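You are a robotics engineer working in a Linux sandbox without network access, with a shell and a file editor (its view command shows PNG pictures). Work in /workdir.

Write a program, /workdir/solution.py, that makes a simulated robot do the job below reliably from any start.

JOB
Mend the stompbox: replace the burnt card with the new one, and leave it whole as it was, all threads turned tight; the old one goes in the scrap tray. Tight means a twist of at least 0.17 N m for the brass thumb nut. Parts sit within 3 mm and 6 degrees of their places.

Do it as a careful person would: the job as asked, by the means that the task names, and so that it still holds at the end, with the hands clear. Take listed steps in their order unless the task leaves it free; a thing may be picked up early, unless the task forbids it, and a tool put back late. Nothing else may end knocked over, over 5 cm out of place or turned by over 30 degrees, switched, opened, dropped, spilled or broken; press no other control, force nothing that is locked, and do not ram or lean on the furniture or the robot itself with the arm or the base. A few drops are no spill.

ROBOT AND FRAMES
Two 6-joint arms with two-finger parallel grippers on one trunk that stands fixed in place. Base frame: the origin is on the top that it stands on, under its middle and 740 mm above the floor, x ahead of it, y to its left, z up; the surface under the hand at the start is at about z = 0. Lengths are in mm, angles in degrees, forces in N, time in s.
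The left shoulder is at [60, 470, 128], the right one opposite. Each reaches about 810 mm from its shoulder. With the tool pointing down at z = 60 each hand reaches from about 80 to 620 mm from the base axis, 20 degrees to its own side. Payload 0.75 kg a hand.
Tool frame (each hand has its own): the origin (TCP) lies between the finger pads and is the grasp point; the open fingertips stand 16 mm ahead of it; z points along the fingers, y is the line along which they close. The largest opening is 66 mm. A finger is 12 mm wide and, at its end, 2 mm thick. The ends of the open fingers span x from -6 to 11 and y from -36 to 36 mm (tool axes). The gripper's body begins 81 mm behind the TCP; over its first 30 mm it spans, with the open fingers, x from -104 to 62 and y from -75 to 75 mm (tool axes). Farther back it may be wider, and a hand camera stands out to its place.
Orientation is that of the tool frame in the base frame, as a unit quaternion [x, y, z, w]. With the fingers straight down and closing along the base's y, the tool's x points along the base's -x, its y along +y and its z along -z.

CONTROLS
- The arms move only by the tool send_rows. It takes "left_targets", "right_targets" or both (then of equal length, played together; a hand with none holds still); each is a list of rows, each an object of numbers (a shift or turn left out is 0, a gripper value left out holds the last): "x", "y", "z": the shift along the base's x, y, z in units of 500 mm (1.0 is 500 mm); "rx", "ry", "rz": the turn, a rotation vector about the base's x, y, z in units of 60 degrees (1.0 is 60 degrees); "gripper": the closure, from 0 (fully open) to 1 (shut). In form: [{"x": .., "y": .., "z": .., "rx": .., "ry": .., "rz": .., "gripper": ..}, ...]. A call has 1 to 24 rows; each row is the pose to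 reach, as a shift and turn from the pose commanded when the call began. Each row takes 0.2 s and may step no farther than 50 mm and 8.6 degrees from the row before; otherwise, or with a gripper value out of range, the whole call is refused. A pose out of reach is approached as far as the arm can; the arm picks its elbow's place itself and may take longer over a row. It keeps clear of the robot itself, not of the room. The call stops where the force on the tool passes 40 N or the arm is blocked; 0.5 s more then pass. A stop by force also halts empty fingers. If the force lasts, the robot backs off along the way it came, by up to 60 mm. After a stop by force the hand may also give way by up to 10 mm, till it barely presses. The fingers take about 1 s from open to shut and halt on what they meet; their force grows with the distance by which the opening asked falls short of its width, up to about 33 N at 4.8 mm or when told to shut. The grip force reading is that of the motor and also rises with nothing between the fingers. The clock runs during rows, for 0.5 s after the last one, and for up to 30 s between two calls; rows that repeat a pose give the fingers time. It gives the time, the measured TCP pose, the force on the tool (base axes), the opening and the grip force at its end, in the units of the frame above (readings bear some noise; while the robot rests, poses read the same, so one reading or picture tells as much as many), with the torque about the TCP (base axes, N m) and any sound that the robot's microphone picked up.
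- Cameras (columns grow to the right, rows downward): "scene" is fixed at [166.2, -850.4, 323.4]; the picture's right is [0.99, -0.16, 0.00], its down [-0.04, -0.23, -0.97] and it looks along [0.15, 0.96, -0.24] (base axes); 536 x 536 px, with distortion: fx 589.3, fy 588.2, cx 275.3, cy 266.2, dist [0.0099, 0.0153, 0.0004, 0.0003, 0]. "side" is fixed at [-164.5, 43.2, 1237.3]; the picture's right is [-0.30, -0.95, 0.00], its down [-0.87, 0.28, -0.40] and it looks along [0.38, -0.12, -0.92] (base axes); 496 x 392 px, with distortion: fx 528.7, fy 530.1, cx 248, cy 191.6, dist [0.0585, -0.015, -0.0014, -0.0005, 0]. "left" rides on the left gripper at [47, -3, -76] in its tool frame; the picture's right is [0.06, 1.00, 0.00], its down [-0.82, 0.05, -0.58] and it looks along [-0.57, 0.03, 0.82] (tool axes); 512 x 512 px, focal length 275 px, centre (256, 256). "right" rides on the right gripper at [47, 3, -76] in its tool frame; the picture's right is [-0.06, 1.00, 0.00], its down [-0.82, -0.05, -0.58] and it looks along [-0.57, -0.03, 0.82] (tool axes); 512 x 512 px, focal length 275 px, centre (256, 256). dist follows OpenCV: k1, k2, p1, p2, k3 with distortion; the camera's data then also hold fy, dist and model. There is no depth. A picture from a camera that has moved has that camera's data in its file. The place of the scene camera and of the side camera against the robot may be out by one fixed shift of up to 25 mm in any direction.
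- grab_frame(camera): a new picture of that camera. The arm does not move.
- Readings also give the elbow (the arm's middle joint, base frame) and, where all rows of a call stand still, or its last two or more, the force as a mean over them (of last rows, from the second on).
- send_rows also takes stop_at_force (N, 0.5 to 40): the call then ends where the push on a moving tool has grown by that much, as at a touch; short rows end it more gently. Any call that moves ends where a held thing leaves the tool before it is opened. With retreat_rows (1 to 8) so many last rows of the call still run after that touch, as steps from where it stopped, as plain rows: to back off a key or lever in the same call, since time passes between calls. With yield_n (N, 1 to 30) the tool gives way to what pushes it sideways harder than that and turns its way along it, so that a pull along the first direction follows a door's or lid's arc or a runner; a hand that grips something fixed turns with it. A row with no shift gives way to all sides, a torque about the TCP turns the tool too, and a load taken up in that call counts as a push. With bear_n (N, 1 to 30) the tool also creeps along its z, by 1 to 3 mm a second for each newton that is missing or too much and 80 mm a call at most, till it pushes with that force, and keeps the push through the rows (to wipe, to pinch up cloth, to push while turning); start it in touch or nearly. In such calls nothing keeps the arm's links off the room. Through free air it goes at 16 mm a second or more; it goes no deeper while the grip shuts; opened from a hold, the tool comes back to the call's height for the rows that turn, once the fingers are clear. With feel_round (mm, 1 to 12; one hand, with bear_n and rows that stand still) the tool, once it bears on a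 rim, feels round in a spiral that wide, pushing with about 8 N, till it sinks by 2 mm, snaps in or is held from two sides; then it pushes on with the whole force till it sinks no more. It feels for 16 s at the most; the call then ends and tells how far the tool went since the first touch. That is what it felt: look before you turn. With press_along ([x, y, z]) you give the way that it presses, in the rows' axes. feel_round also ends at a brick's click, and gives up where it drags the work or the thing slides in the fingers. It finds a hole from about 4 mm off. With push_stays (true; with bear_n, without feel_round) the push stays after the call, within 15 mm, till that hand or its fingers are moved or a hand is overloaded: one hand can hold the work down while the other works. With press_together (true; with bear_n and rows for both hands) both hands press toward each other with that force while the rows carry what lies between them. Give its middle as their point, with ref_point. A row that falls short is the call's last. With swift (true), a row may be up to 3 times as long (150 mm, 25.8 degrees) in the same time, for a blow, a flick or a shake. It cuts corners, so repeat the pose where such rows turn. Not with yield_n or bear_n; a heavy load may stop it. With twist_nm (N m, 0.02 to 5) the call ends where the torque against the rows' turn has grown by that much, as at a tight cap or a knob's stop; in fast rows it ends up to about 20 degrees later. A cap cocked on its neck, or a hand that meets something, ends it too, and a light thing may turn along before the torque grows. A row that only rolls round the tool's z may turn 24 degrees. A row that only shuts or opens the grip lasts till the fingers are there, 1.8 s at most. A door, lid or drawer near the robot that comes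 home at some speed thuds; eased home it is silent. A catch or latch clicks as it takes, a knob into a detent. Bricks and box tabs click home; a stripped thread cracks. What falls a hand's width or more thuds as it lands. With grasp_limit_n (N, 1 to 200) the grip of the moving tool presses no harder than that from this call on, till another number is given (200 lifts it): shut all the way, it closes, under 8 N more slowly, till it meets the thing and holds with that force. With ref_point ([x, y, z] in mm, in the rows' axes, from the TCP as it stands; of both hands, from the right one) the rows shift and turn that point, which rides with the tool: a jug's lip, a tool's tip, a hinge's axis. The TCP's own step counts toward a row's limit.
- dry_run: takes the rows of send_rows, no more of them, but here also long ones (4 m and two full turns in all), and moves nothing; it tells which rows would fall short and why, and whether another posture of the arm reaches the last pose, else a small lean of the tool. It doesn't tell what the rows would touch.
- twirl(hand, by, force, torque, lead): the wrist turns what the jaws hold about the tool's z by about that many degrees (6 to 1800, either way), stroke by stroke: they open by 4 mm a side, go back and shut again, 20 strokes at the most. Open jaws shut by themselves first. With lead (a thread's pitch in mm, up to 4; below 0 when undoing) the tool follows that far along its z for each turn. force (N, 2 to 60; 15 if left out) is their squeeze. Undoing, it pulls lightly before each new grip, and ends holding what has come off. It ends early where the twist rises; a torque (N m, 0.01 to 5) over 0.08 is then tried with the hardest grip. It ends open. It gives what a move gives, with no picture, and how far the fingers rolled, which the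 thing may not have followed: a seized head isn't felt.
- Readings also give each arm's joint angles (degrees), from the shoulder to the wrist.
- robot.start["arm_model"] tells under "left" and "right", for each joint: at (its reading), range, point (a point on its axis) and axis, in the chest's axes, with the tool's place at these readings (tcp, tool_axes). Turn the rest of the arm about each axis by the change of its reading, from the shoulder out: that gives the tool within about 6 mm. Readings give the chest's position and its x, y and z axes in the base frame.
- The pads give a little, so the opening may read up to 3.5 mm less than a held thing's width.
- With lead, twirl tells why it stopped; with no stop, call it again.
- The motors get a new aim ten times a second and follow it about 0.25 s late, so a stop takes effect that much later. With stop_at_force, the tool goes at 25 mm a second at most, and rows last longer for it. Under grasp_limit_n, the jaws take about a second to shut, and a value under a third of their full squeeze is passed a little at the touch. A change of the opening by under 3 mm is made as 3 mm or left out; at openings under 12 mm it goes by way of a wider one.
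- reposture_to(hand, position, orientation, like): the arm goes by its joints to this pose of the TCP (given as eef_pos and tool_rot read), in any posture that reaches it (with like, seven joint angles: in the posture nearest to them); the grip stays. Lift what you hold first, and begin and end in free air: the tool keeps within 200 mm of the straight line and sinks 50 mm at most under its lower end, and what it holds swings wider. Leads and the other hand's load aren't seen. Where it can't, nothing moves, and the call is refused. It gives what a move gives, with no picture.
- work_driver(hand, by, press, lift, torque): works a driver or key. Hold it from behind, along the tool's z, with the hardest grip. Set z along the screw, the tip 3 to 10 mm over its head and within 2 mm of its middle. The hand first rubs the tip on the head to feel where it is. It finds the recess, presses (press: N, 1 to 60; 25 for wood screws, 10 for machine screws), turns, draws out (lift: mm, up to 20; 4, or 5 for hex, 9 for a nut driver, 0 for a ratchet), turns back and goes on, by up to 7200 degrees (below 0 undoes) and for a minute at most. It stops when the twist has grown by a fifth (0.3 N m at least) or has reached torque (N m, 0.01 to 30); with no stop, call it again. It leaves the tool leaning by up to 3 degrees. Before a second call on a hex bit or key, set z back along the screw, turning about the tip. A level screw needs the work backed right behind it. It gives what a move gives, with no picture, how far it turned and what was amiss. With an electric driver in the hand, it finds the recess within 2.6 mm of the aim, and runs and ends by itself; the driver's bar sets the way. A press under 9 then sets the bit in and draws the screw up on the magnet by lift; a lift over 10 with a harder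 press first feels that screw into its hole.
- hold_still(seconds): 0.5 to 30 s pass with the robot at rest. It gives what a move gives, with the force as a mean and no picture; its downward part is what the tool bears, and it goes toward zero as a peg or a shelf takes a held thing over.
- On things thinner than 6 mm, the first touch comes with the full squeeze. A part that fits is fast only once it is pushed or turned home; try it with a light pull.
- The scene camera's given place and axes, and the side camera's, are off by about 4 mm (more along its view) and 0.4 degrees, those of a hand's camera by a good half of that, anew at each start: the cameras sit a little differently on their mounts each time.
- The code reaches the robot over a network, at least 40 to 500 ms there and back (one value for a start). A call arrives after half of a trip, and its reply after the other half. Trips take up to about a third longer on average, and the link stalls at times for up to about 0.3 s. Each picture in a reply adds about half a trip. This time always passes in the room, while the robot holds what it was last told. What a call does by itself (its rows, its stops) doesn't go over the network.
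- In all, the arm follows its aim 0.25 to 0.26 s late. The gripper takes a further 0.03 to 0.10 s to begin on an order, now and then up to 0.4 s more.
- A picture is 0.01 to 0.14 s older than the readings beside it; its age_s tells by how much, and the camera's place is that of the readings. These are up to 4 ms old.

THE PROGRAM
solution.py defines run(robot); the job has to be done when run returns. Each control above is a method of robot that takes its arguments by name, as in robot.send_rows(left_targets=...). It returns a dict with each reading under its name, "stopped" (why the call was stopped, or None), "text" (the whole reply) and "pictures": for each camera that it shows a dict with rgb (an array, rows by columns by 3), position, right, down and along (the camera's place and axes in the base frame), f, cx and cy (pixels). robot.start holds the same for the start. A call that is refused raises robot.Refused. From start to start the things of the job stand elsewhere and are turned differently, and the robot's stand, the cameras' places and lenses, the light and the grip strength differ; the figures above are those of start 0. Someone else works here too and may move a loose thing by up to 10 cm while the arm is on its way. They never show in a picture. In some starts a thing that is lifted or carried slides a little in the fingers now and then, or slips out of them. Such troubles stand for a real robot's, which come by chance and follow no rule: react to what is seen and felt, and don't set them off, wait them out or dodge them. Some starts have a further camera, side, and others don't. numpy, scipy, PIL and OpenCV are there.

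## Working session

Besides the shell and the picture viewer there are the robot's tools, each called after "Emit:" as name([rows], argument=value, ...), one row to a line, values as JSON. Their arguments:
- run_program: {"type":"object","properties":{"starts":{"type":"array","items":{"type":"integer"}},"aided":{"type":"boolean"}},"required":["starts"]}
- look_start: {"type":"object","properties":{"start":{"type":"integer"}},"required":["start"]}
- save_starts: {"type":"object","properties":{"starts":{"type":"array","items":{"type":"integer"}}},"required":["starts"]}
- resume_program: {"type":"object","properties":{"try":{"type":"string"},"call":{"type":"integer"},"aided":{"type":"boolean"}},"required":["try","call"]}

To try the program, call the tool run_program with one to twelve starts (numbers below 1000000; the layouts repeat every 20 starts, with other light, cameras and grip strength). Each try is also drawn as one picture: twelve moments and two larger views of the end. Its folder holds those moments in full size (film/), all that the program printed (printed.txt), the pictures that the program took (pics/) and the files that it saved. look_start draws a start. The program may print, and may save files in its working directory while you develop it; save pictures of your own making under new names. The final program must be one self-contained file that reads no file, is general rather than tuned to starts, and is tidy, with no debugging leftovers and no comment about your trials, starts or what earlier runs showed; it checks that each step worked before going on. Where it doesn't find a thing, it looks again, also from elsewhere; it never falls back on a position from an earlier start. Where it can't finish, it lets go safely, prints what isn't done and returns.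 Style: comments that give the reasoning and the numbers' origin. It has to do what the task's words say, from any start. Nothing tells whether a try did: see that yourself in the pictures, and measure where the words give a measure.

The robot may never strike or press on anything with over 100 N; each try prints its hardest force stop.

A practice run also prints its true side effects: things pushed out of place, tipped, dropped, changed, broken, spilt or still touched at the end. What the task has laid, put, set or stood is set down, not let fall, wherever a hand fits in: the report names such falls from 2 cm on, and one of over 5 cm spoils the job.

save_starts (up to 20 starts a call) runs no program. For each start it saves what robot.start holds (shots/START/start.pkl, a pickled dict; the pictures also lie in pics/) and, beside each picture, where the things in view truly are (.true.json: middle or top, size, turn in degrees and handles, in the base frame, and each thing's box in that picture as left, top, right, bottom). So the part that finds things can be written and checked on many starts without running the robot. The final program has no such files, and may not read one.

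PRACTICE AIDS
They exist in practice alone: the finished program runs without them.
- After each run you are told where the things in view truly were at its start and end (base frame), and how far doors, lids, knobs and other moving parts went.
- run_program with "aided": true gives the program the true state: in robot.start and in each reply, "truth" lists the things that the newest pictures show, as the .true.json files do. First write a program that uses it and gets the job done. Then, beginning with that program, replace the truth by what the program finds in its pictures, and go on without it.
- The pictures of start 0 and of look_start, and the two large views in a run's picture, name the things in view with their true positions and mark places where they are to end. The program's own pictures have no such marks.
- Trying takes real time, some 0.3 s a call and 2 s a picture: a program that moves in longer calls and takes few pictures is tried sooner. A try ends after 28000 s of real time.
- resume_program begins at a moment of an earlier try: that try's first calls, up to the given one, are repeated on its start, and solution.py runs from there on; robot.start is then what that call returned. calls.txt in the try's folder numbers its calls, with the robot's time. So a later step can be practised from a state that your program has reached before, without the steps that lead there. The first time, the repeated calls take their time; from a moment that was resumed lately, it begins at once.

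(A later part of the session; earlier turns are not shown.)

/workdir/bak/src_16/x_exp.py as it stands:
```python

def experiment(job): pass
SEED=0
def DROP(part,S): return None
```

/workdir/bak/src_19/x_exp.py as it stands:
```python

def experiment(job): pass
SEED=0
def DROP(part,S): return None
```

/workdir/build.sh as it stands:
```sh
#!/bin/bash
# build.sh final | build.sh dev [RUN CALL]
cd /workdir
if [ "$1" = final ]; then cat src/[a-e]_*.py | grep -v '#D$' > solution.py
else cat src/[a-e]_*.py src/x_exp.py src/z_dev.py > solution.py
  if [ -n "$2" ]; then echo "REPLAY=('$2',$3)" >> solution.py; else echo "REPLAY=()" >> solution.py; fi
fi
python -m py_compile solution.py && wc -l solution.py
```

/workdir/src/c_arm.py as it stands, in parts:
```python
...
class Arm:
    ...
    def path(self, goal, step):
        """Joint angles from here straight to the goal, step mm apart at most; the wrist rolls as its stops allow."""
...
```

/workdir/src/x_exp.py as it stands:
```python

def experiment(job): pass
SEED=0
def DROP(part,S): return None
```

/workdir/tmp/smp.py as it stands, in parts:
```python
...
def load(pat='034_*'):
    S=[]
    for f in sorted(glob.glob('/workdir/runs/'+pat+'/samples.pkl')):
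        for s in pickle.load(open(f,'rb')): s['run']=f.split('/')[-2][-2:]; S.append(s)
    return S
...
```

Emit:
run_program(starts=[280,281,282,283,284,285,286,287,288,289,290,291])

```text
start 280: the program ran to its end; ended at 1183 s after 617 calls; force stops 0; side effects: none; picture: runs/069_start280/film.png
truly, at the start (base frame, mm): stompbox middle [238.0, -70.0, 29.0], turned -42.0 degrees; stompbox cover middle [260.0, -45.0, 28.0], turned -42.0 degrees; new card middle [344.0, 157.0, 22.0], turned -94.0 degrees; brass thumb nut middle [219.0, -8.0, 55.0], turned -42.0 degrees; brass thumb nut middle [302.0, -83.0, 55.0], turned -42.0 degrees; scrap tray top [361.0, -273.0, 4.0], turned -73.0 degrees; spares board middle [332.0, 158.0, 8.0], turned -94.0 degrees; scrap tray middle [361.0, -273.0, 13.0], turned -73.0 degrees; stompbox leaflet middle [633.0, -27.0, 133.0], turned -85.0 degrees; red synth plug middle [320.0, 405.0, 7.0], turned -90.0 degrees; red synth plug middle [320.0, 430.0, 7.0], turned -90.0 degrees; red synth lead middle [436.0, 418.0, 2.0]; yellow synth plug middle [320.0, 452.0, 7.0], turned -90.0 degrees; blue synth plug middle [320.0, -506.0, 7.0], turned -90.0 degrees; yellow synth plug middle [320.0, 476.0, 7.0], turned -90.0 degrees; blue synth plug middle [320.0, -531.0, 7.0], turned -90.0 degrees
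truly, at the end (base frame, mm): stompbox middle [237.0, -67.0, 29.0], turned -40.0 degrees; stompbox cover middle [258.0, -43.0, 28.0], turned -41.0 degrees; new card middle [258.0, -42.0, 22.0], turned -40.0 degrees; brass thumb nut middle [215.0, -6.0, 55.0], turned -175.0 degrees; brass thumb nut middle [301.0, -78.0, 55.0], turned 171.0 degrees; burnt card middle [362.0, -277.0, 17.0], turned -73.0 degrees; scrap tray top [361.0, -273.0, 4.0], turned -73.0 degrees; red synth plug middle [320.0, 405.0, 7.0], turned -90.0 degrees; red synth plug middle [320.0, 430.0, 7.0], turned -90.0 degrees; scrap tray middle [361.0, -273.0, 13.0], turned -73.0 degrees; yellow synth plug middle [320.0, 452.0, 7.0], turned -90.0 degrees; yellow synth plug middle [320.0, 476.0, 7.0], turned -90.0 degrees; purple synth plug middle [320.0, 498.0, 7.0], turned -90.0 degrees; spares board middle [332.0, 158.0, 8.0], turned -94.0 degrees; blue synth plug middle [320.0, -506.0, 7.0], turned -90.0 degrees; purple synth plug middle [320.0, 522.0, 7.0], turned -90.0 degrees
The stompbox is mended.

start 281: the program ran to its end; ended at 926 s after 513 calls; force stops 0; side effects: none; picture: runs/069_start281/film.png
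truly, at the start (base frame, mm): stompbox middle [396.0, 21.0, 29.0], turned -98.0 degrees; stompbox cover middle [428.0, 16.0, 28.0], turned -98.0 degrees; new card middle [353.0, 229.0, 22.0], turned -91.0 degrees; brass thumb nut middle [436.0, 72.0, 55.0], turned -98.0 degrees; brass thumb nut middle [421.0, -39.0, 55.0], turned -98.0 degrees; scrap tray top [348.0, -203.0, 4.0], turned -80.0 degrees; scrap tray middle [348.0, -203.0, 13.0], turned -80.0 degrees; spares board middle [341.0, 229.0, 8.0], turned -91.0 degrees; stompbox leaflet middle [616.0, 0.0, 133.0], turned -80.0 degrees; red synth plug middle [320.0, 455.0, 7.0], turned -90.0 degrees; blue synth plug middle [320.0, -456.0, 7.0], turned -90.0 degrees; red synth plug middle [320.0, 480.0, 7.0], turned -90.0 degrees; red synth lead middle [436.0, 468.0, 2.0]; yellow synth plug middle [320.0, 502.0, 7.0], turned -90.0 degrees; blue synth plug middle [320.0, -481.0, 7.0], turned -90.0 degrees; blue synth lead middle [436.0, -468.0, 2.0]
truly, at the end (base frame, mm): stompbox middle [398.0, 21.0, 29.0], turned -97.0 degrees; stompbox cover middle [432.0, 15.0, 28.0], turned -97.0 degrees; new card middle [431.0, 17.0, 22.0], turned -98.0 degrees; brass thumb nut middle [500.0, 53.0, 12.0], turned -11.0 degrees; brass thumb nut middle [265.0, -37.0, 9.0], turned 123.0 degrees; burnt card middle [350.0, -202.0, 17.0], turned -79.0 degrees; scrap tray top [348.0, -203.0, 4.0], turned -80.0 degrees; spares board middle [341.0, 229.0, 8.0], turned -91.0 degrees; red synth plug middle [320.0, 455.0, 7.0], turned -90.0 degrees; blue synth plug middle [320.0, -456.0, 7.0], turned -90.0 degrees; red synth plug middle [320.0, 480.0, 7.0], turned -90.0 degrees; scrap tray middle [348.0, -203.0, 13.0], turned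 -80.0 degrees; blue synth plug middle [320.0, -481.0, 7.0], turned -90.0 degrees; yellow synth plug middle [320.0, 502.0, 7.0], turned -90.0 degrees; green synth plug middle [320.0, -502.0, 7.0], turned -90.0 degrees; yellow synth plug middle [320.0, 526.0, 7.0], turned -90.0 degrees
Setback: the stompbox was lost from sight.
Setback: the thumb nut slipped out of the fingers.
Setback: the fingers can't get at the thumb nut.
Setback: the fingers can't get at the thumb nut.
Setback: the fingers can't get at the thumb nut.
Setback: the fingers can't get at the thumb nut.
Setback: the fingers can't get at the thumb nut.
Setback: the fingers can't get at the thumb nut.
Setback: the fingers can't get at the thumb nut.
Setback: the fingers can't get at the thumb nut.
Setback: the fingers can't get at the thumb nut.
Not done: tighten the first nut; tighten the second nut; see that the burnt card is still in the tray.

start 282: the program ran to its end; ended at 971 s after 532 calls; force stops 0; side effects: none; picture: runs/069_start282/film.png
truly, at the start (base frame, mm): stompbox middle [190.0, -7.0, 29.0], turned -94.0 degrees; stompbox cover middle [223.0, -9.0, 28.0], turned -94.0 degrees; new card middle [308.0, 237.0, 22.0], turned -54.0 degrees; brass thumb nut middle [227.0, 47.0, 55.0], turned -94.0 degrees; brass thumb nut middle [219.0, -65.0, 55.0], turned -94.0 degrees; scrap tray top [313.0, -199.0, 4.0], turned -74.0 degrees; scrap tray middle [313.0, -199.0, 13.0], turned -74.0 degrees; spares board middle [298.0, 230.0, 8.0], turned -54.0 degrees; stompbox leaflet middle [591.0, -22.0, 133.0], turned -87.0 degrees; blue synth lead middle [386.0, -468.0, 2.0]; blue synth plug middle [270.0, -456.0, 7.0], turned -90.0 degrees; blue synth plug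 middle [270.0, -481.0, 7.0], turned -90.0 degrees; green synth plug middle [270.0, -502.0, 7.0], turned -90.0 degrees; green synth lead middle [386.0, -514.0, 2.0]; red synth plug middle [270.0, 455.0, 7.0], turned -90.0 degrees; green synth plug middle [270.0, -527.0, 7.0], turned -90.0 degrees
truly, at the end (base frame, mm): stompbox middle [189.0, -5.0, 29.0], turned -95.0 degrees; stompbox cover middle [222.0, -8.0, 28.0], turned -95.0 degrees; new card middle [222.0, -8.0, 22.0], turned -96.0 degrees; brass thumb nut middle [227.0, 48.0, 55.0], turned 118.0 degrees; brass thumb nut middle [217.0, -64.0, 55.0], turned 114.0 degrees; burnt card middle [315.0, -198.0, 17.0], turned -72.0 degrees; scrap tray top [313.0, -198.0, 4.0], turned -74.0 degrees; spares board middle [298.0, 230.0, 8.0], turned -54.0 degrees; blue synth plug middle [270.0, -456.0, 7.0], turned -90.0 degrees; red synth plug middle [270.0, 455.0, 7.0], turned -90.0 degrees; blue synth plug middle [270.0, -481.0, 7.0], turned -90.0 degrees; red synth plug middle [270.0, 480.0, 7.0], turned -90.0 degrees; scrap tray middle [313.0, -198.0, 13.0], turned -74.0 degrees; green synth plug middle [270.0, -502.0, 7.0], turned -90.0 degrees; yellow synth plug middle [270.0, 502.0, 7.0], turned -90.0 degrees; green synth plug middle [270.0, -527.0, 7.0], turned -90.0 degrees
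The stompbox is mended.

start 283: the program ran to its end; ended at 982 s after 575 calls; force stops 0; side effects: none; picture: runs/069_start283/film.png
truly, at the start (base frame, mm): stompbox middle [282.0, 59.0, 29.0], turned -70.0 degrees; stompbox cover middle [313.0, 71.0, 28.0], turned -70.0 degrees; new card middle [246.0, 276.0, 22.0], turned -76.0 degrees; brass thumb nut middle [294.0, 123.0, 55.0], turned -70.0 degrees; brass thumb nut middle [332.0, 18.0, 55.0], turned -70.0 degrees; scrap tray top [261.0, -188.0, 4.0], turned -68.0 degrees; stompbox leaflet middle [533.0, 42.0, 133.0], turned -93.0 degrees; scrap tray middle [261.0, -188.0, 13.0], turned -68.0 degrees; spares board middle [235.0, 273.0, 8.0], turned -76.0 degrees; blue synth lead middle [336.0, -418.0, 2.0]; blue synth plug middle [220.0, -405.0, 7.0], turned -90.0 degrees; red synth plug middle [220.0, 506.0, 7.0], turned -90.0 degrees; red synth lead middle [336.0, 518.0, 2.0]; red synth plug middle [220.0, 530.0, 7.0], turned -90.0 degrees; blue synth plug middle [220.0, -431.0, 7.0], turned -90.0 degrees
truly, at the end (base frame, mm): stompbox middle [269.0, 46.0, 29.0], turned -73.0 degrees; stompbox cover middle [302.0, 55.0, 28.0], turned -73.0 degrees; new card middle [301.0, 56.0, 22.0], turned -73.0 degrees; brass thumb nut middle [285.0, 109.0, 55.0], turned 175.0 degrees; brass thumb nut middle [317.0, 2.0, 55.0], turned 139.0 degrees; burnt card middle [251.0, -188.0, 17.0], turned -69.0 degrees; scrap tray top [261.0, -188.0, 4.0], turned -68.0 degrees; spares board middle [235.0, 273.0, 8.0], turned -76.0 degrees; blue synth plug middle [220.0, -405.0, 7.0], turned -90.0 degrees; blue synth plug middle [220.0, -431.0, 7.0], turned -90.0 degrees; green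 synth plug middle [220.0, -451.0, 7.0], turned -90.0 degrees; green synth plug middle [220.0, -477.0, 7.0], turned -90.0 degrees; scrap tray middle [261.0, -188.0, 13.0], turned -68.0 degrees; blue synth lead middle [336.0, -418.0, 2.0]; white synth plug middle [220.0, -497.0, 7.0], turned -90.0 degrees; red synth plug middle [220.0, 506.0, 7.0], turned -90.0 degrees
The stompbox is mended.

start 284: the program ran to its end; ended at 1026 s after 582 calls; force stops 0; side effects: none; picture: runs/069_start284/film.png
truly, at the start (base frame, mm): stompbox middle [163.0, 19.0, 29.0], turned -55.0 degrees; stompbox cover middle [190.0, 37.0, 28.0], turned -55.0 degrees; new card middle [300.0, 208.0, 22.0], turned -97.0 degrees; brass thumb nut middle [158.0, 83.0, 55.0], turned -55.0 degrees; brass thumb nut middle [222.0, -9.0, 55.0], turned -55.0 degrees; scrap tray top [313.0, -190.0, 4.0], turned -86.0 degrees; scrap tray middle [313.0, -190.0, 13.0], turned -86.0 degrees; stompbox leaflet middle [562.0, -13.0, 133.0], turned -78.0 degrees; spares board middle [288.0, 209.0, 8.0], turned -97.0 degrees; red synth plug middle [270.0, 455.0, 7.0], turned -90.0 degrees; red synth lead middle [386.0, 468.0, 2.0]; red synth plug middle [270.0, 480.0, 7.0], turned -90.0 degrees; yellow synth plug middle [270.0, 502.0, 7.0], turned -90.0 degrees; blue synth plug middle [270.0, -456.0, 7.0], turned -90.0 degrees
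truly, at the end (base frame, mm): stompbox middle [165.0, 16.0, 29.0], turned -56.0 degrees; stompbox cover middle [193.0, 33.0, 28.0], turned -56.0 degrees; new card middle [192.0, 34.0, 22.0], turned -56.0 degrees; brass thumb nut middle [161.0, 81.0, 55.0], turned 136.0 degrees; brass thumb nut middle [224.0, -12.0, 55.0], turned 140.0 degrees; burnt card middle [315.0, -187.0, 17.0], turned -84.0 degrees; scrap tray top [313.0, -190.0, 4.0], turned -86.0 degrees; red synth plug middle [270.0, 455.0, 7.0], turned -90.0 degrees; spares board middle [288.0, 209.0, 8.0], turned -97.0 degrees; blue synth plug middle [270.0, -456.0, 7.0], turned -90.0 degrees; red synth plug middle [270.0, 480.0, 7.0], turned -90.0 degrees; blue synth plug middle [270.0, -481.0, 7.0], turned -90.0 degrees; scrap tray middle [313.0, -190.0, 13.0], turned -86.0 degrees; yellow synth plug middle [270.0, 502.0, 7.0], turned -90.0 degrees; green synth plug middle [270.0, -502.0, 7.0], turned -90.0 degrees; yellow synth plug middle [270.0, 526.0, 7.0], turned -90.0 degrees
The stompbox is mended.

start 285: the program ran to its end; ended at 942 s after 551 calls; force stops 0; side effects: none; picture: runs/069_start285/film.png
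truly, at the start (base frame, mm): stompbox middle [205.0, 20.0, 29.0], turned -148.0 degrees; stompbox cover middle [223.0, -8.0, 28.0], turned -148.0 degrees; new card middle [355.0, 235.0, 22.0], turned -96.0 degrees; brass thumb nut middle [270.0, 22.0, 55.0], turned -148.0 degrees; brass thumb nut middle [176.0, -38.0, 55.0], turned -148.0 degrees; scrap tray top [345.0, -234.0, 4.0], turned -94.0 degrees; scrap tray middle [345.0, -234.0, 13.0], turned -94.0 degrees; spares board middle [343.0, 236.0, 8.0], turned -96.0 degrees; stompbox leaflet middle [618.0, 18.0, 133.0], turned -79.0 degrees; blue synth plug middle [320.0, -456.0, 7.0], turned -90.0 degrees; blue synth plug middle [320.0, -481.0, 7.0], turned -90.0 degrees; blue synth lead middle [436.0, -468.0, 2.0]
truly, at the end (base frame, mm): stompbox middle [205.0, 36.0, 29.0], turned -147.0 degrees; stompbox cover middle [224.0, 9.0, 28.0], turned -147.0 degrees; new card middle [223.0, 9.0, 22.0], turned -147.0 degrees; brass thumb nut middle [270.0, 39.0, 55.0], turned 64.0 degrees; brass thumb nut middle [176.0, -22.0, 55.0], turned 108.0 degrees; burnt card middle [350.0, -236.0, 17.0], turned -95.0 degrees; scrap tray top [345.0, -234.0, 4.0], turned -94.0 degrees; spares board middle [343.0, 236.0, 8.0], turned -96.0 degrees; red synth plug middle [320.0, 455.0, 7.0], turned -90.0 degrees; blue synth plug middle [320.0, -456.0, 7.0], turned -90.0 degrees; scrap tray middle [345.0, -234.0, 13.0], turned -94.0 degrees; red synth plug middle [320.0, 480.0, 7.0], turned -90.0 degrees; blue synth plug middle [320.0, -481.0, 7.0], turned -90.0 degrees; green synth plug middle [320.0, -527.0, 7.0], turned -90.0 degrees; white synth plug middle [320.0, -548.0, 7.0], turned -90.0 degrees; white synth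 plug middle [320.0, -573.0, 7.0], turned -90.0 degrees
The stompbox is mended.

start 286: the program ran to its end; ended at 972 s after 576 calls; force stops 0; side effects: none; picture: runs/069_start286/film.png
truly, at the start (base frame, mm): stompbox middle [356.0, -21.0, 29.0], turned -66.0 degrees; stompbox cover middle [386.0, -8.0, 28.0], turned -66.0 degrees; new card middle [309.0, 230.0, 22.0], turned -79.0 degrees; brass thumb nut middle [363.0, 43.0, 55.0], turned -66.0 degrees; brass thumb nut middle [409.0, -59.0, 55.0], turned -66.0 degrees; scrap tray top [290.0, -231.0, 4.0], turned -121.0 degrees; scrap tray middle [290.0, -231.0, 13.0], turned -121.0 degrees; spares board middle [297.0, 228.0, 8.0], turned -79.0 degrees; stompbox leaflet middle [575.0, 3.0, 133.0], turned -92.0 degrees; blue synth plug middle [270.0, -456.0, 7.0], turned -90.0 degrees; blue synth plug middle [270.0, -481.0, 7.0], turned -90.0 degrees; blue synth lead middle [386.0, -468.0, 2.0]; red synth plug middle [270.0, 455.0, 7.0], turned -90.0 degrees; green synth plug middle [270.0, -502.0, 7.0], turned -90.0 degrees; red synth lead middle [386.0, 468.0, 2.0]; red synth plug middle [270.0, 480.0, 7.0], turned -90.0 degrees
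truly, at the end (base frame, mm): stompbox middle [349.0, -32.0, 29.0], turned -67.0 degrees; stompbox cover middle [381.0, -20.0, 28.0], turned -68.0 degrees; new card middle [380.0, -20.0, 22.0], turned -67.0 degrees; brass thumb nut middle [358.0, 32.0, 55.0], turned 140.0 degrees; brass thumb nut middle [401.0, -71.0, 55.0], turned 150.0 degrees; burnt card middle [295.0, -232.0, 17.0], turned 59.0 degrees; scrap tray top [290.0, -231.0, 4.0], turned -121.0 degrees; scrap tray middle [290.0, -231.0, 13.0], turned -121.0 degrees; blue synth plug middle [270.0, -456.0, 7.0], turned -90.0 degrees; spares board middle [297.0, 228.0, 8.0], turned -79.0 degrees; red synth plug middle [270.0, 455.0, 7.0], turned -90.0 degrees; blue synth plug middle [270.0, -481.0, 7.0], turned -90.0 degrees; red synth plug middle [270.0, 480.0, 7.0], turned -90.0 degrees; green synth plug middle [270.0, -502.0, 7.0], turned -90.0 degrees; yellow synth plug middle [270.0, 502.0, 7.0], turned -90.0 degrees; green synth plug middle [270.0, -527.0, 7.0], turned -90.0 degrees
The stompbox is mended.

start 287: the program ran to its end; ended at 1058 s after 580 calls; force stops 0; side effects: none; picture: runs/069_start287/film.png
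truly, at the start (base frame, mm): stompbox middle [179.0, 66.0, 29.0], turned -59.0 degrees; stompbox cover middle [207.0, 83.0, 28.0], turned -59.0 degrees; new card middle [263.0, 258.0, 22.0], turned -85.0 degrees; brass thumb nut middle [178.0, 131.0, 55.0], turned -59.0 degrees; brass thumb nut middle [236.0, 35.0, 55.0], turned -59.0 degrees; scrap tray top [242.0, -181.0, 4.0], turned -57.0 degrees; stompbox leaflet middle [521.0, 32.0, 133.0], turned -94.0 degrees; spares board middle [251.0, 257.0, 8.0], turned -85.0 degrees; scrap tray middle [242.0, -181.0, 13.0], turned -57.0 degrees; red synth plug middle [220.0, 506.0, 7.0], turned -90.0 degrees; red synth lead middle [336.0, 518.0, 2.0]; red synth plug middle [220.0, 530.0, 7.0], turned -90.0 degrees; yellow synth plug middle [220.0, 552.0, 7.0], turned -90.0 degrees; yellow synth lead middle [336.0, 565.0, 2.0]; yellow synth plug middle [220.0, 577.0, 7.0], turned -90.0 degrees; purple synth plug middle [220.0, 598.0, 7.0], turned -90.0 degrees
truly, at the end (base frame, mm): stompbox middle [181.0, 64.0, 29.0], turned -60.0 degrees; stompbox cover middle [209.0, 80.0, 28.0], turned -60.0 degrees; new card middle [210.0, 81.0, 22.0], turned -59.0 degrees; brass thumb nut middle [181.0, 129.0, 55.0], turned 149.0 degrees; brass thumb nut middle [238.0, 33.0, 55.0], turned 127.0 degrees; burnt card middle [245.0, -182.0, 17.0], turned -61.0 degrees; scrap tray top [242.0, -181.0, 4.0], turned -57.0 degrees; blue synth plug middle [220.0, -405.0, 7.0], turned -90.0 degrees; spares board middle [251.0, 257.0, 8.0], turned -85.0 degrees; blue synth plug middle [220.0, -431.0, 7.0], turned -90.0 degrees; green synth plug middle [220.0, -451.0, 7.0], turned -90.0 degrees; scrap tray middle [242.0, -181.0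, 13.0], turned -57.0 degrees; green synth plug middle [220.0, -477.0, 7.0], turned -90.0 degrees; red synth plug middle [220.0, 506.0, 7.0], turned -90.0 degrees; white synth plug middle [220.0, -497.0, 7.0], turned -90.0 degrees; blue synth lead middle [336.0, -418.0, 2.0]
Setback: the thumb nut was lost from sight.
The stompbox is mended.

start 288: the program ran to its end; ended at 964 s after 585 calls; force stops 0; side effects: none; picture: runs/069_start288/film.png
truly, at the start (base frame, mm): stompbox middle [344.0, 72.0, 29.0], turned -139.0 degrees; stompbox cover middle [366.0, 47.0, 28.0], turned -139.0 degrees; new card middle [303.0, 274.0, 22.0], turned -109.0 degrees; brass thumb nut middle [408.0, 84.0, 55.0], turned -139.0 degrees; brass thumb nut middle [323.0, 10.0, 55.0], turned -139.0 degrees; scrap tray top [292.0, -156.0, 4.0], turned -80.0 degrees; scrap tray middle [292.0, -156.0, 13.0], turned -80.0 degrees; spares board middle [292.0, 278.0, 8.0], turned -109.0 degrees; stompbox leaflet middle [573.0, 29.0, 133.0], turned -91.0 degrees; blue synth plug middle [270.0, -406.0, 7.0], turned -90.0 degrees; blue synth lead middle [386.0, -418.0, 2.0]; blue synth plug middle [270.0, -431.0, 7.0], turned -90.0 degrees; red synth plug middle [270.0, 505.0, 7.0], turned -90.0 degrees; green synth plug middle [270.0, -452.0, 7.0], turned -90.0 degrees; green synth lead middle [386.0, -464.0, 2.0]; red synth plug middle [270.0, 530.0, 7.0], turned -90.0 degrees
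truly, at the end (base frame, mm): stompbox middle [341.0, 82.0, 29.0], turned -142.0 degrees; stompbox cover middle [361.0, 55.0, 28.0], turned -142.0 degrees; new card middle [361.0, 56.0, 22.0], turned -142.0 degrees; brass thumb nut middle [405.0, 91.0, 55.0], turned 50.0 degrees; brass thumb nut middle [317.0, 22.0, 55.0], turned 78.0 degrees; burnt card middle [296.0, -159.0, 17.0], turned -80.0 degrees; scrap tray top [292.0, -156.0, 4.0], turned -80.0 degrees; spares board middle [292.0, 278.0, 8.0], turned -109.0 degrees; blue synth plug middle [270.0, -406.0, 7.0], turned -90.0 degrees; blue synth plug middle [270.0, -431.0, 7.0], turned -90.0 degrees; green synth plug middle [270.0, -452.0, 7.0], turned -90.0 degrees; green synth plug middle [270.0, -477.0, 7.0], turned -90.0 degrees; white synth plug middle [270.0, -498.0, 7.0], turned -90.0 degrees; red synth plug middle [270.0, 505.0, 7.0], turned -90.0 degrees; scrap tray middle [292.0, -156.0, 13.0], turned -80.0 degrees; white synth plug middle [270.0, -523.0, 7.0], turned -90.0 degrees
The stompbox is mended.

start 289: the program ran to its end; ended at 927 s after 552 calls; force stops 0; side effects: none; picture: runs/069_start289/film.png
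truly, at the start (base frame, mm): stompbox middle [239.0, 29.0, 29.0], turned -125.0 degrees; stompbox cover middle [266.0, 10.0, 28.0], turned -125.0 degrees; new card middle [360.0, 213.0, 22.0], turned -87.0 degrees; brass thumb nut middle [299.0, 55.0, 55.0], turned -125.0 degrees; brass thumb nut middle [234.0, -36.0, 55.0], turned -125.0 degrees; scrap tray top [360.0, -227.0, 4.0], turned -89.0 degrees; scrap tray middle [360.0, -227.0, 13.0], turned -89.0 degrees; spares board middle [348.0, 212.0, 8.0], turned -87.0 degrees; stompbox leaflet middle [649.0, -9.0, 133.0], turned -93.0 degrees; red synth plug middle [320.0, 455.0, 7.0], turned -90.0 degrees; blue synth plug middle [320.0, -456.0, 7.0], turned -90.0 degrees; red synth plug middle [320.0, 480.0, 7.0], turned -90.0 degrees; red synth lead middle [436.0, 468.0, 2.0]; blue synth plug middle [320.0, -481.0, 7.0], turned -90.0 degrees; yellow synth plug middle [320.0, 502.0, 7.0], turned -90.0 degrees; blue synth lead middle [436.0, -468.0, 2.0]
truly, at the end (base frame, mm): stompbox middle [239.0, 36.0, 29.0], turned -127.0 degrees; stompbox cover middle [266.0, 17.0, 28.0], turned -128.0 degrees; new card middle [266.0, 16.0, 22.0], turned -128.0 degrees; brass thumb nut middle [299.0, 61.0, 55.0], turned 84.0 degrees; brass thumb nut middle [232.0, -28.0, 55.0], turned 64.0 degrees; burnt card middle [356.0, -234.0, 17.0], turned -89.0 degrees; scrap tray top [360.0, -227.0, 4.0], turned -89.0 degrees; red synth plug middle [320.0, 455.0, 7.0], turned -90.0 degrees; red synth plug middle [320.0, 480.0, 7.0], turned -90.0 degrees; blue synth plug middle [320.0, -456.0, 7.0], turned -90.0 degrees; spares board middle [348.0, 212.0, 8.0], turned -87.0 degrees; scrap tray middle [360.0, -227.0, 13.0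], turned -89.0 degrees; yellow synth plug middle [320.0, 502.0, 7.0], turned -90.0 degrees; blue synth plug middle [320.0, -481.0, 7.0], turned -90.0 degrees; green synth plug middle [320.0, -502.0, 7.0], turned -90.0 degrees; yellow synth plug middle [320.0, 526.0, 7.0], turned -90.0 degrees
The stompbox is mended.

start 290: the program ran to its end; ended at 1038 s after 549 calls; force stops 0; side effects: none; picture: runs/069_start290/film.png
truly, at the start (base frame, mm): stompbox middle [217.0, -1.0, 29.0], turned -97.0 degrees; stompbox cover middle [250.0, -5.0, 28.0], turned -97.0 degrees; new card middle [308.0, 236.0, 22.0], turned -102.0 degrees; brass thumb nut middle [257.0, 50.0, 55.0], turned -97.0 degrees; brass thumb nut middle [242.0, -61.0, 55.0], turned -97.0 degrees; scrap tray top [292.0, -204.0, 4.0], turned -74.0 degrees; scrap tray middle [292.0, -204.0, 13.0], turned -74.0 degrees; spares board middle [296.0, 239.0, 8.0], turned -102.0 degrees; stompbox leaflet middle [573.0, 27.0, 133.0], turned -96.0 degrees; red synth plug middle [270.0, 455.0, 7.0], turned -90.0 degrees; red synth lead middle [386.0, 468.0, 2.0]; red synth plug middle [270.0, 480.0, 7.0], turned -90.0 degrees; yellow synth plug middle [270.0, 502.0, 7.0], turned -90.0 degrees; yellow synth lead middle [386.0, 514.0, 2.0]; blue synth plug middle [270.0, -456.0, 7.0], turned -90.0 degrees; yellow synth plug middle [270.0, 526.0, 7.0], turned -90.0 degrees
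truly, at the end (base frame, mm): stompbox middle [215.0, 0.0, 29.0], turned -98.0 degrees; stompbox cover middle [248.0, -4.0, 28.0], turned -98.0 degrees; new card middle [248.0, -5.0, 22.0], turned -99.0 degrees; brass thumb nut middle [256.0, 51.0, 55.0], turned 93.0 degrees; brass thumb nut middle [240.0, -60.0, 55.0], turned 106.0 degrees; burnt card middle [290.0, -201.0, 17.0], turned -73.0 degrees; scrap tray top [292.0, -204.0, 4.0], turned -74.0 degrees; spares board middle [296.0, 239.0, 8.0], turned -102.0 degrees; blue synth plug middle [270.0, -456.0, 7.0], turned -90.0 degrees; red synth plug middle [270.0, 455.0, 7.0], turned -90.0 degrees; scrap tray middle [292.0, -204.0, 13.0], turned -74.0 degrees; blue synth plug middle [270.0, -481.0, 7.0], turned -90.0 degrees; red synth plug middle [270.0, 480.0, 7.0], turned -90.0 degrees; green synth plug middle [270.0, -502.0, 7.0], turned -90.0 degrees; yellow synth plug middle [270.0, 502.0, 7.0], turned -90.0 degrees; green synth plug middle [270.0, -527.0, 7.0], turned -90.0 degrees
The stompbox is mended.

start 291: the program ran to its end; ended at 1074 s after 571 calls; force stops 0; side effects: none; picture: runs/069_start291/film.png
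truly, at the start (base frame, mm): stompbox middle [340.0, -27.0, 29.0], turned -66.0 degrees; stompbox cover middle [370.0, -14.0, 28.0], turned -66.0 degrees; new card middle [305.0, 166.0, 22.0], turned -115.0 degrees; brass thumb nut middle [347.0, 37.0, 55.0], turned -66.0 degrees; brass thumb nut middle [393.0, -65.0, 55.0], turned -66.0 degrees; scrap tray top [312.0, -237.0, 4.0], turned -96.0 degrees; spares board middle [294.0, 171.0, 8.0], turned -115.0 degrees; scrap tray middle [312.0, -237.0, 13.0], turned -96.0 degrees; stompbox leaflet middle [590.0, -42.0, 133.0], turned -84.0 degrees; red synth plug middle [270.0, 405.0, 7.0], turned -90.0 degrees; red synth lead middle [386.0, 418.0, 2.0]; red synth plug middle [270.0, 430.0, 7.0], turned -90.0 degrees; yellow synth plug middle [270.0, 452.0, 7.0], turned -90.0 degrees; yellow synth lead middle [386.0, 464.0, 2.0]; yellow synth plug middle [270.0, 476.0, 7.0], turned -90.0 degrees; purple synth plug middle [270.0, 498.0, 7.0], turned -90.0 degrees
truly, at the end (base frame, mm): stompbox middle [336.0, -31.0, 29.0], turned -67.0 degrees; stompbox cover middle [367.0, -18.0, 28.0], turned -67.0 degrees; new card middle [366.0, -18.0, 22.0], turned -67.0 degrees; brass thumb nut middle [344.0, 34.0, 55.0], turned 129.0 degrees; brass thumb nut middle [388.0, -70.0, 55.0], turned 120.0 degrees; burnt card middle [312.0, -240.0, 17.0], turned -94.0 degrees; scrap tray top [312.0, -237.0, 4.0], turned -96.0 degrees; red synth plug middle [270.0, 405.0, 7.0], turned -90.0 degrees; red synth plug middle [270.0, 430.0, 7.0], turned -90.0 degrees; scrap tray middle [312.0, -237.0, 13.0], turned -96.0 degrees; yellow synth plug middle [270.0, 452.0, 7.0], turned -90.0 degrees; yellow synth plug middle [270.0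, 476.0, 7.0], turned -90.0 degrees; purple synth plug middle [270.0, 498.0, 7.0], turned -90.0 degrees; blue synth plug middle [270.0, -506.0, 7.0], turned -90.0 degrees; spares board middle [294.0, 171.0, 8.0], turned -115.0 degrees; purple synth plug middle [270.0, 522.0, 7.0], turned -90.0 degrees
The stompbox is mended.
```

View /workdir/runs/069_start281/film.png

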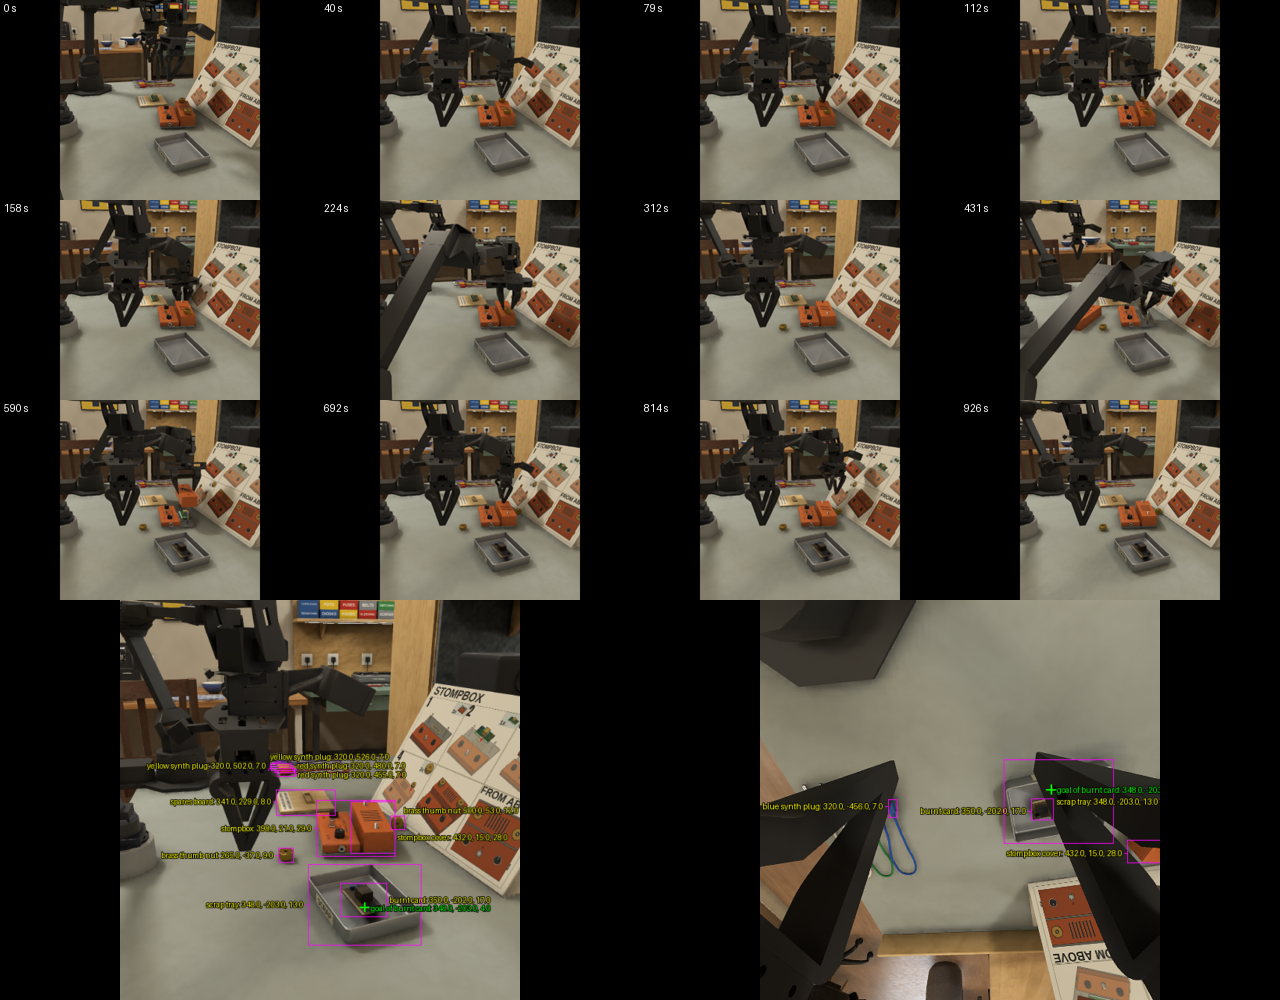

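```bash
cd /workdir && ls runs/069_start281 runs/069_start281/pics | head -90 | tr '\n' ' '; cat runs/069_start281/printed.txt | head -5; grep -n "grab" runs/069_start281/calls.txt | tail -62 | head -30 | tr '\n' ';'
```

```text
runs/069_start281: calls.txt film film.png pics printed.txt solution.py  runs/069_start281/pics: 000_left.json 000_left.png 000_right.json 000_right.png 000_scene.json 000_scene.png 000_side.json 000_side.png 006_left.json 006_left.png 007_left.json 007_left.png 011_right.json 011_right.png 015_left.json 015_left.png 021_left.json 021_left.png 027_left.json 027_left.png 033_left.json 033_left.png 042_left.json 042_left.png 048_left.json 048_left.png 096_left.json 096_left.png 109_left.json 109_left.png 114_right.json 114_right.png 120_right.json 120_right.png 123_right.json 123_right.png 133_right.json 133_right.png 181_right.json 181_right.png 193_right.json 193_right.png 199_left.json 199_left.png 204_left.json 204_left.png 210_left.json 210_left.png 215_left.json 215_left.png 232_left.json 232_left.png 248_left.json 248_left.png 253_right.json 253_right.png 255_right.json 255_right.png 257_right.json 257_right.png 261_right.json 261_right.png 266_right.json 266_right.png 268_right.json 268_right.png 270_right.json 270_right.png 272_right.json 272_right.png 290_right.json 290_right.png 306_right.json 306_right.png 309_right.json 309_right.png 313_left.json 313_left.png 315_left.json 315_left.png 318_left.json Setback: the stompbox was lost from sight.
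Setback: the thumb nut slipped out of the fingers.
Setback: the fingers can't get at the thumb nut.
Setback: the fingers can't get at the thumb nut.
Setback: the fingers can't get at the thumb nut.
250:250 444.6 s grab_frame;265:265 465.0 s grab_frame;268:268 472.2 s grab_frame;271:271 479.3 s grab_frame;273:273 481.4 s grab_frame;276:276 485.9 s grab_frame;278:278 488.4 s grab_frame;283:283 494.4 s grab_frame;289:289 502.3 s grab_frame;302:302 521.8 s grab_frame;307:307 528.3 s grab_frame;310:310 531.7 s grab_frame;326:326 554.9 s grab_frame;328:328 557.0 s grab_frame;330:330 560.0 s grab_frame;333:333 563.9 s grab_frame;337:337 568.7 s grab_frame;341:341 574.1 s grab_frame;355:355 594.3 s grab_frame;374:374 623.5 s grab_frame;376:376 625.7 s grab_frame;378:378 627.6 s grab_frame;380:380 630.3 s grab_frame;383:383 633.6 s grab_frame;390:390 643.1 s grab_frame;399:399 655.3 s grab_frame;428:428 696.4 s grab_frame;430:430 702.5 s grab_frame;433:433 708.8 s grab_frame;435:435 712.3 s grab_frame;
```

```bash
cd /workdir && ls runs/069_start281/pics/*.png | awk -F/ '{print $NF}' | awk -F_ '$1>=355' | tr '\n' ' '; sed -n '374,432p' runs/069_start281/calls.txt | awk '{printf "%s %s %s; ",$1,$2,$4}'; python - <<'E'
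import cv2,glob,numpy as np,os,json
fs=[f for f in sorted(glob.glob('/workdir/runs/069_start281/pics/*.png')) if 376<=int(os.path.basename(f)[:3])<=440]
ims=[]
for f in fs[:12]:
    im=cv2.resize(cv2.imread(f),(400,400),interpolation=cv2.INTER_AREA); cv2.putText(im,os.path.basename(f)[:-4],(3,15),0,0.5,(0,255,255),1); ims.append(im)
    j=json.load(open(f[:-3]+'json')); print(os.path.basename(f),np.round(j.get('position',j.get('pos',[0])),0))
while len(ims)%4: ims.append(ims[0]*0)
cv2.imwrite('/workdir/tmp/v.png',np.vstack([np.hstack(ims[i:i+4]) for i in range(0,len(ims),4)]))
E
```

```text
370_left.png 372_left.png 375_left.png 378_left.png 382_left.png 386_left.png 401_left.png 421_left.png 423_left.png 425_left.png 427_left.png 430_left.png 437_left.png 446_left.png 477_left.png 479_left.png 482_left.png 484_left.png 487_left.png 489_left.png 493_left.png 495_left.png 497_left.png 499_left.png 502_left.png 504_left.png 509_left.png 511_left.png 514_left.png 516_left.png 519_left.png 521_left.png 524_left.png 527_left.png 529_left.png 531_left.png 534_left.png 536_left.png 539_left.png 541_left.png 545_left.png 547_left.png 549_left.png 551_left.png 554_left.png 556_left.png 558_left.png 560_left.png 564_left.png 566_left.png 374 623.5 grab_frame; 375 625.6 send_rows; 376 625.7 grab_frame; 377 627.5 send_rows; 378 627.6 grab_frame; 379 630.3 send_rows; 380 630.3 grab_frame; 381 632.2 send_rows; 382 633.6 send_rows; 383 633.6 grab_frame; 384 635.7 send_rows; 385 637.1 send_rows; 386 638.5 send_rows; 387 639.8 send_rows; 388 640.8 send_rows; 389 643.0 send_rows; 390 643.1 grab_frame; 391 644.7 send_rows; 392 646.1 send_rows; 393 647.5 send_rows; 394 648.9 send_rows; 395 650.3 send_rows; 396 652.1 send_rows; 397 653.7 send_rows; 398 655.3 send_rows; 399 655.3 grab_frame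; 400 657.0 send_rows; 401 658.6 send_rows; 402 660.0 send_rows; 403 661.3 send_rows; 404 662.7 send_rows; 405 664.1 send_rows; 406 665.5 send_rows; 407 666.9 send_rows; 408 668.2 send_rows; 409 669.6 send_rows; 410 671.0 send_rows; 411 672.4 send_rows; 412 673.7 send_rows; 413 675.7 send_rows; 414 677.1 send_rows; 415 678.5 send_rows; 416 680.7 send_rows; 417 682.1 send_rows; 418 683.4 send_rows; 419 684.8 send_rows; 420 686.2 send_rows; 421 687.6 send_rows; 422 689.1 send_rows; 423 689.9 reposture_to; 424 691.1 send_rows; 425 692.1 send_rows; 426 694.1 send_rows; 427 696.3 send_rows; 428 696.4 grab_frame; 429 702.4 send_rows; 430 702.5 grab_frame; 431 708.0 send_rows; 432 708.7 send_rows; 378_left.png [204.  29. 162.]
382_left.png [206.  29. 140.]
386_left.png [207.  28. 141.]
401_left.png [435.  -0. 191.]
421_left.png [397.  77. 207.]
423_left.png [395.  80. 178.]
425_left.png [418. 153. 209.]
427_left.png [415. 155. 144.]
430_left.png [414. 155. 118.]
437_left.png [413. 154. 121.]
```

View /workdir/tmp/v.png

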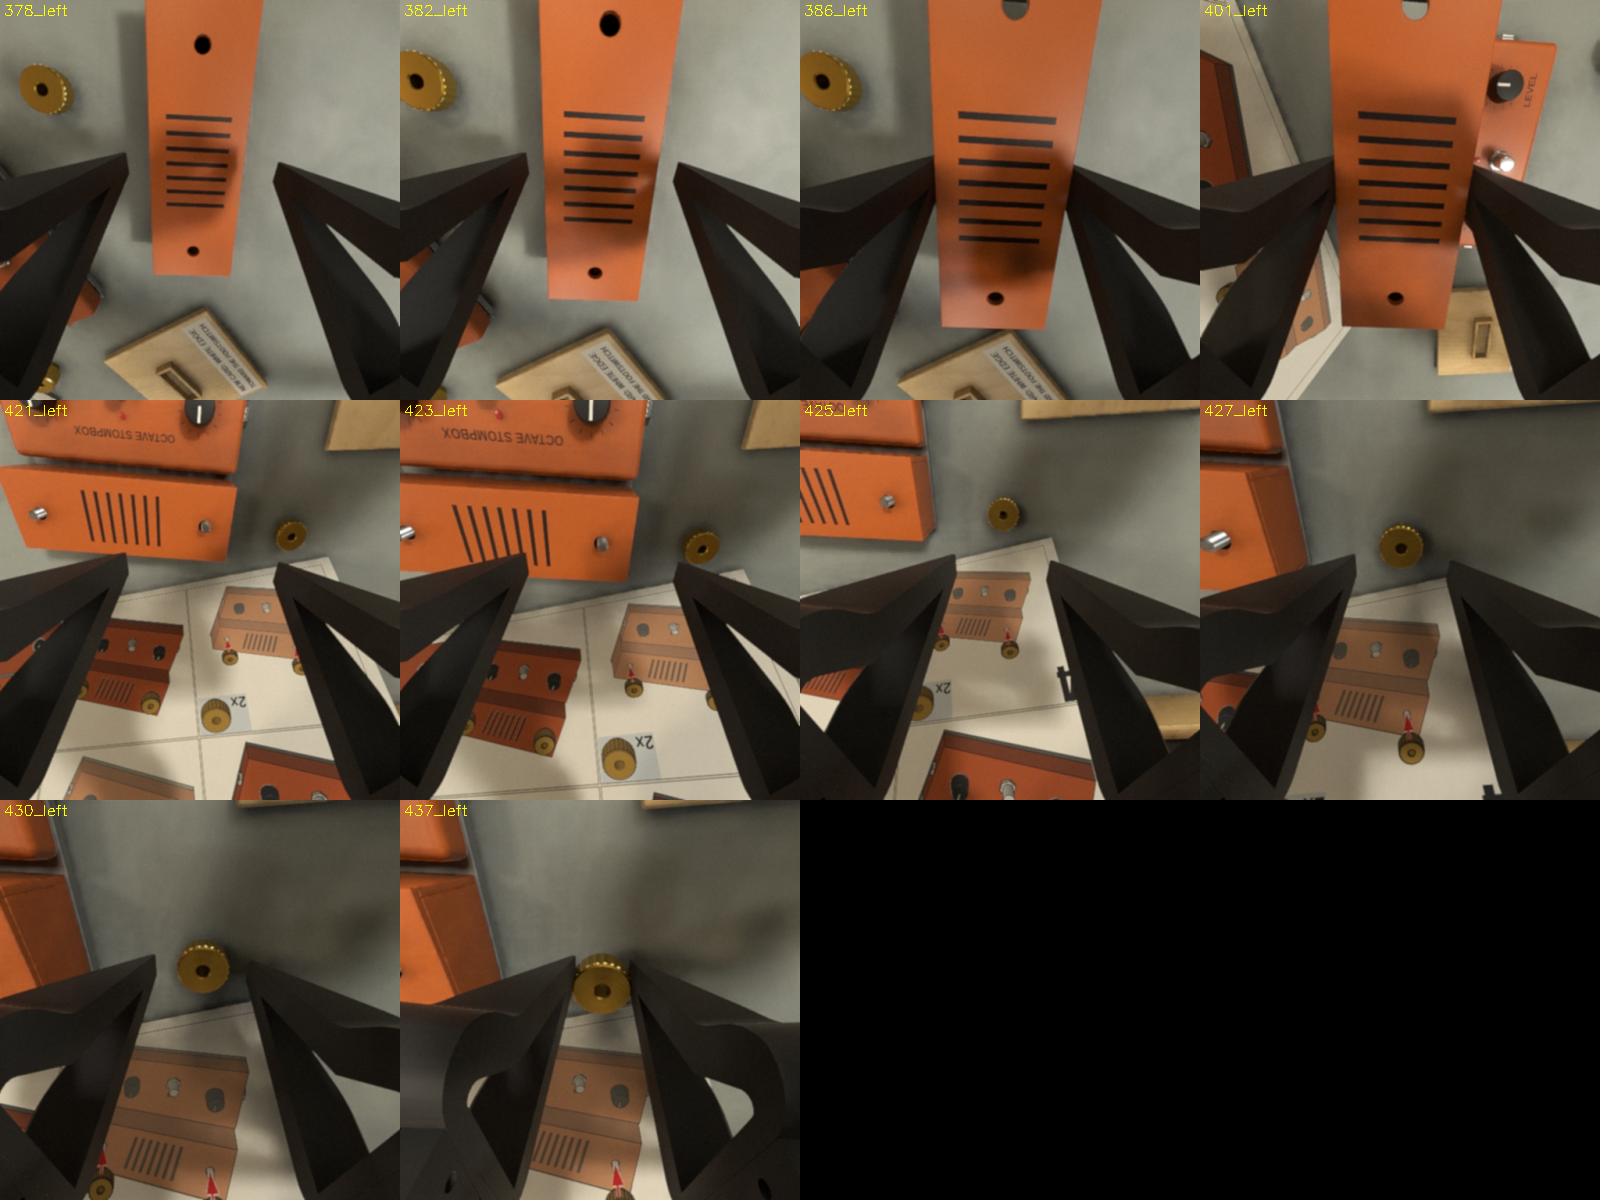

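```bash
cd /workdir && python - <<'E'
import cv2,glob,numpy as np,os,json
fs=[f for f in sorted(glob.glob('/workdir/runs/069_start281/pics/*.png')) if 440<=int(os.path.basename(f)[:3])<=500]
ims=[]
for f in fs[:6]:
    im=cv2.resize(cv2.imread(f),(450,450),interpolation=cv2.INTER_AREA); cv2.putText(im,os.path.basename(f)[:-4],(3,15),0,0.5,(0,255,255),1); ims.append(im)
    j=json.load(open(f[:-3]+'json')); print(os.path.basename(f),np.round(j.get('position',j.get('pos',[0])),0))
cv2.imwrite('/workdir/tmp/v.png',np.vstack([np.hstack(ims[i:i+3]) for i in range(0,len(ims),3)]))
E
ls runs/069_start281/film
```

```text
446_left.png [394.  79. 174.]
477_left.png [390.  77. 276.]
479_left.png [465.  -3. 189.]
482_left.png [469. 125. 183.]
484_left.png [426.  57. 174.]
487_left.png [418.  72. 268.]
00_0s.png
01_40s.png
02_79s.png
03_112s.png
04_158s.png
05_224s.png
06_312s.png
07_431s.png
08_590s.png
09_692s.png
10_814s.png
11_926s.png
```

View /workdir/tmp/v.png

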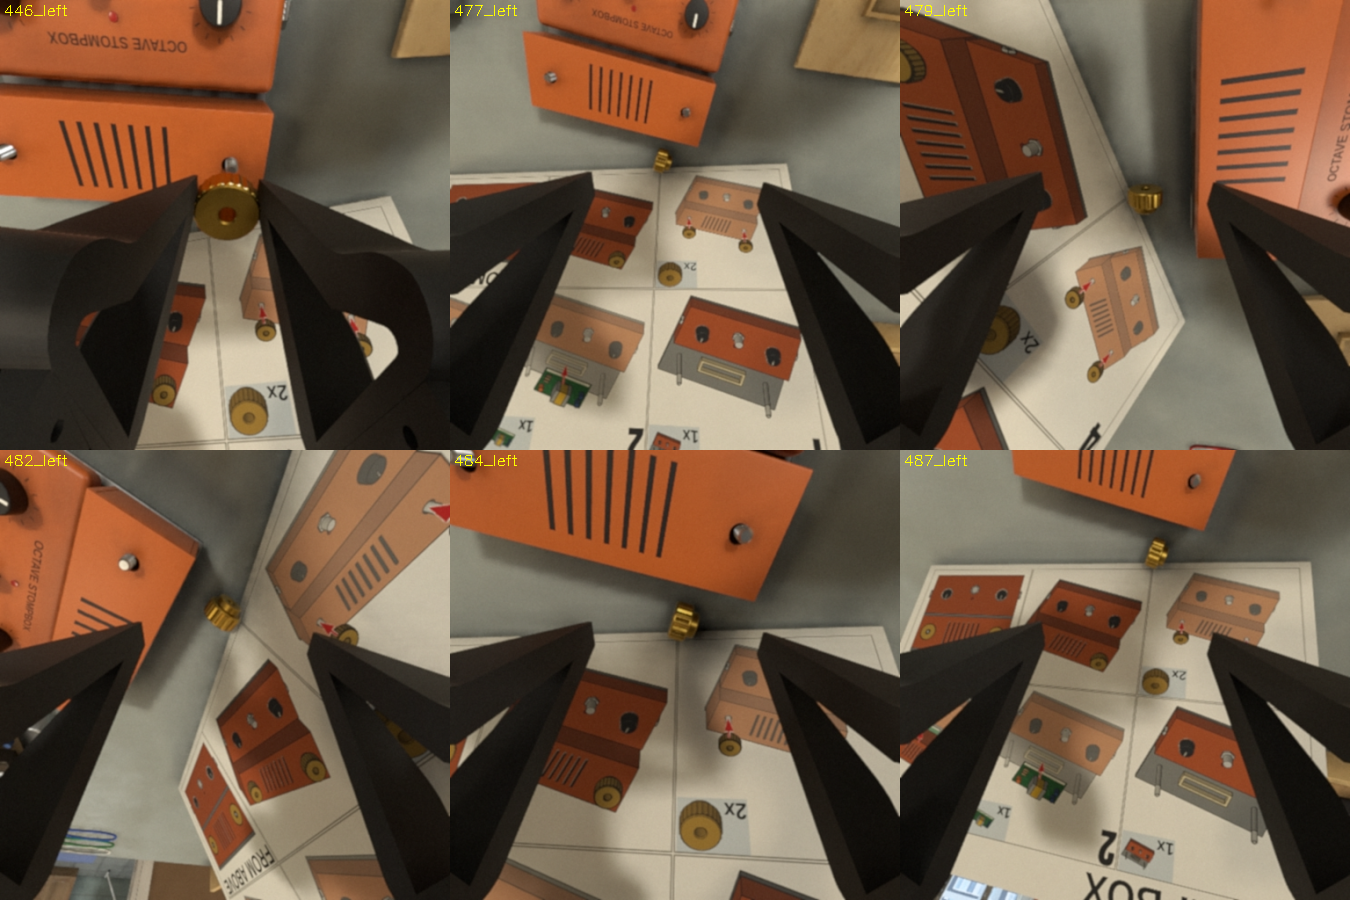

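```bash
cd /workdir && ./build.sh dev
```

```text
2034 solution.py
```

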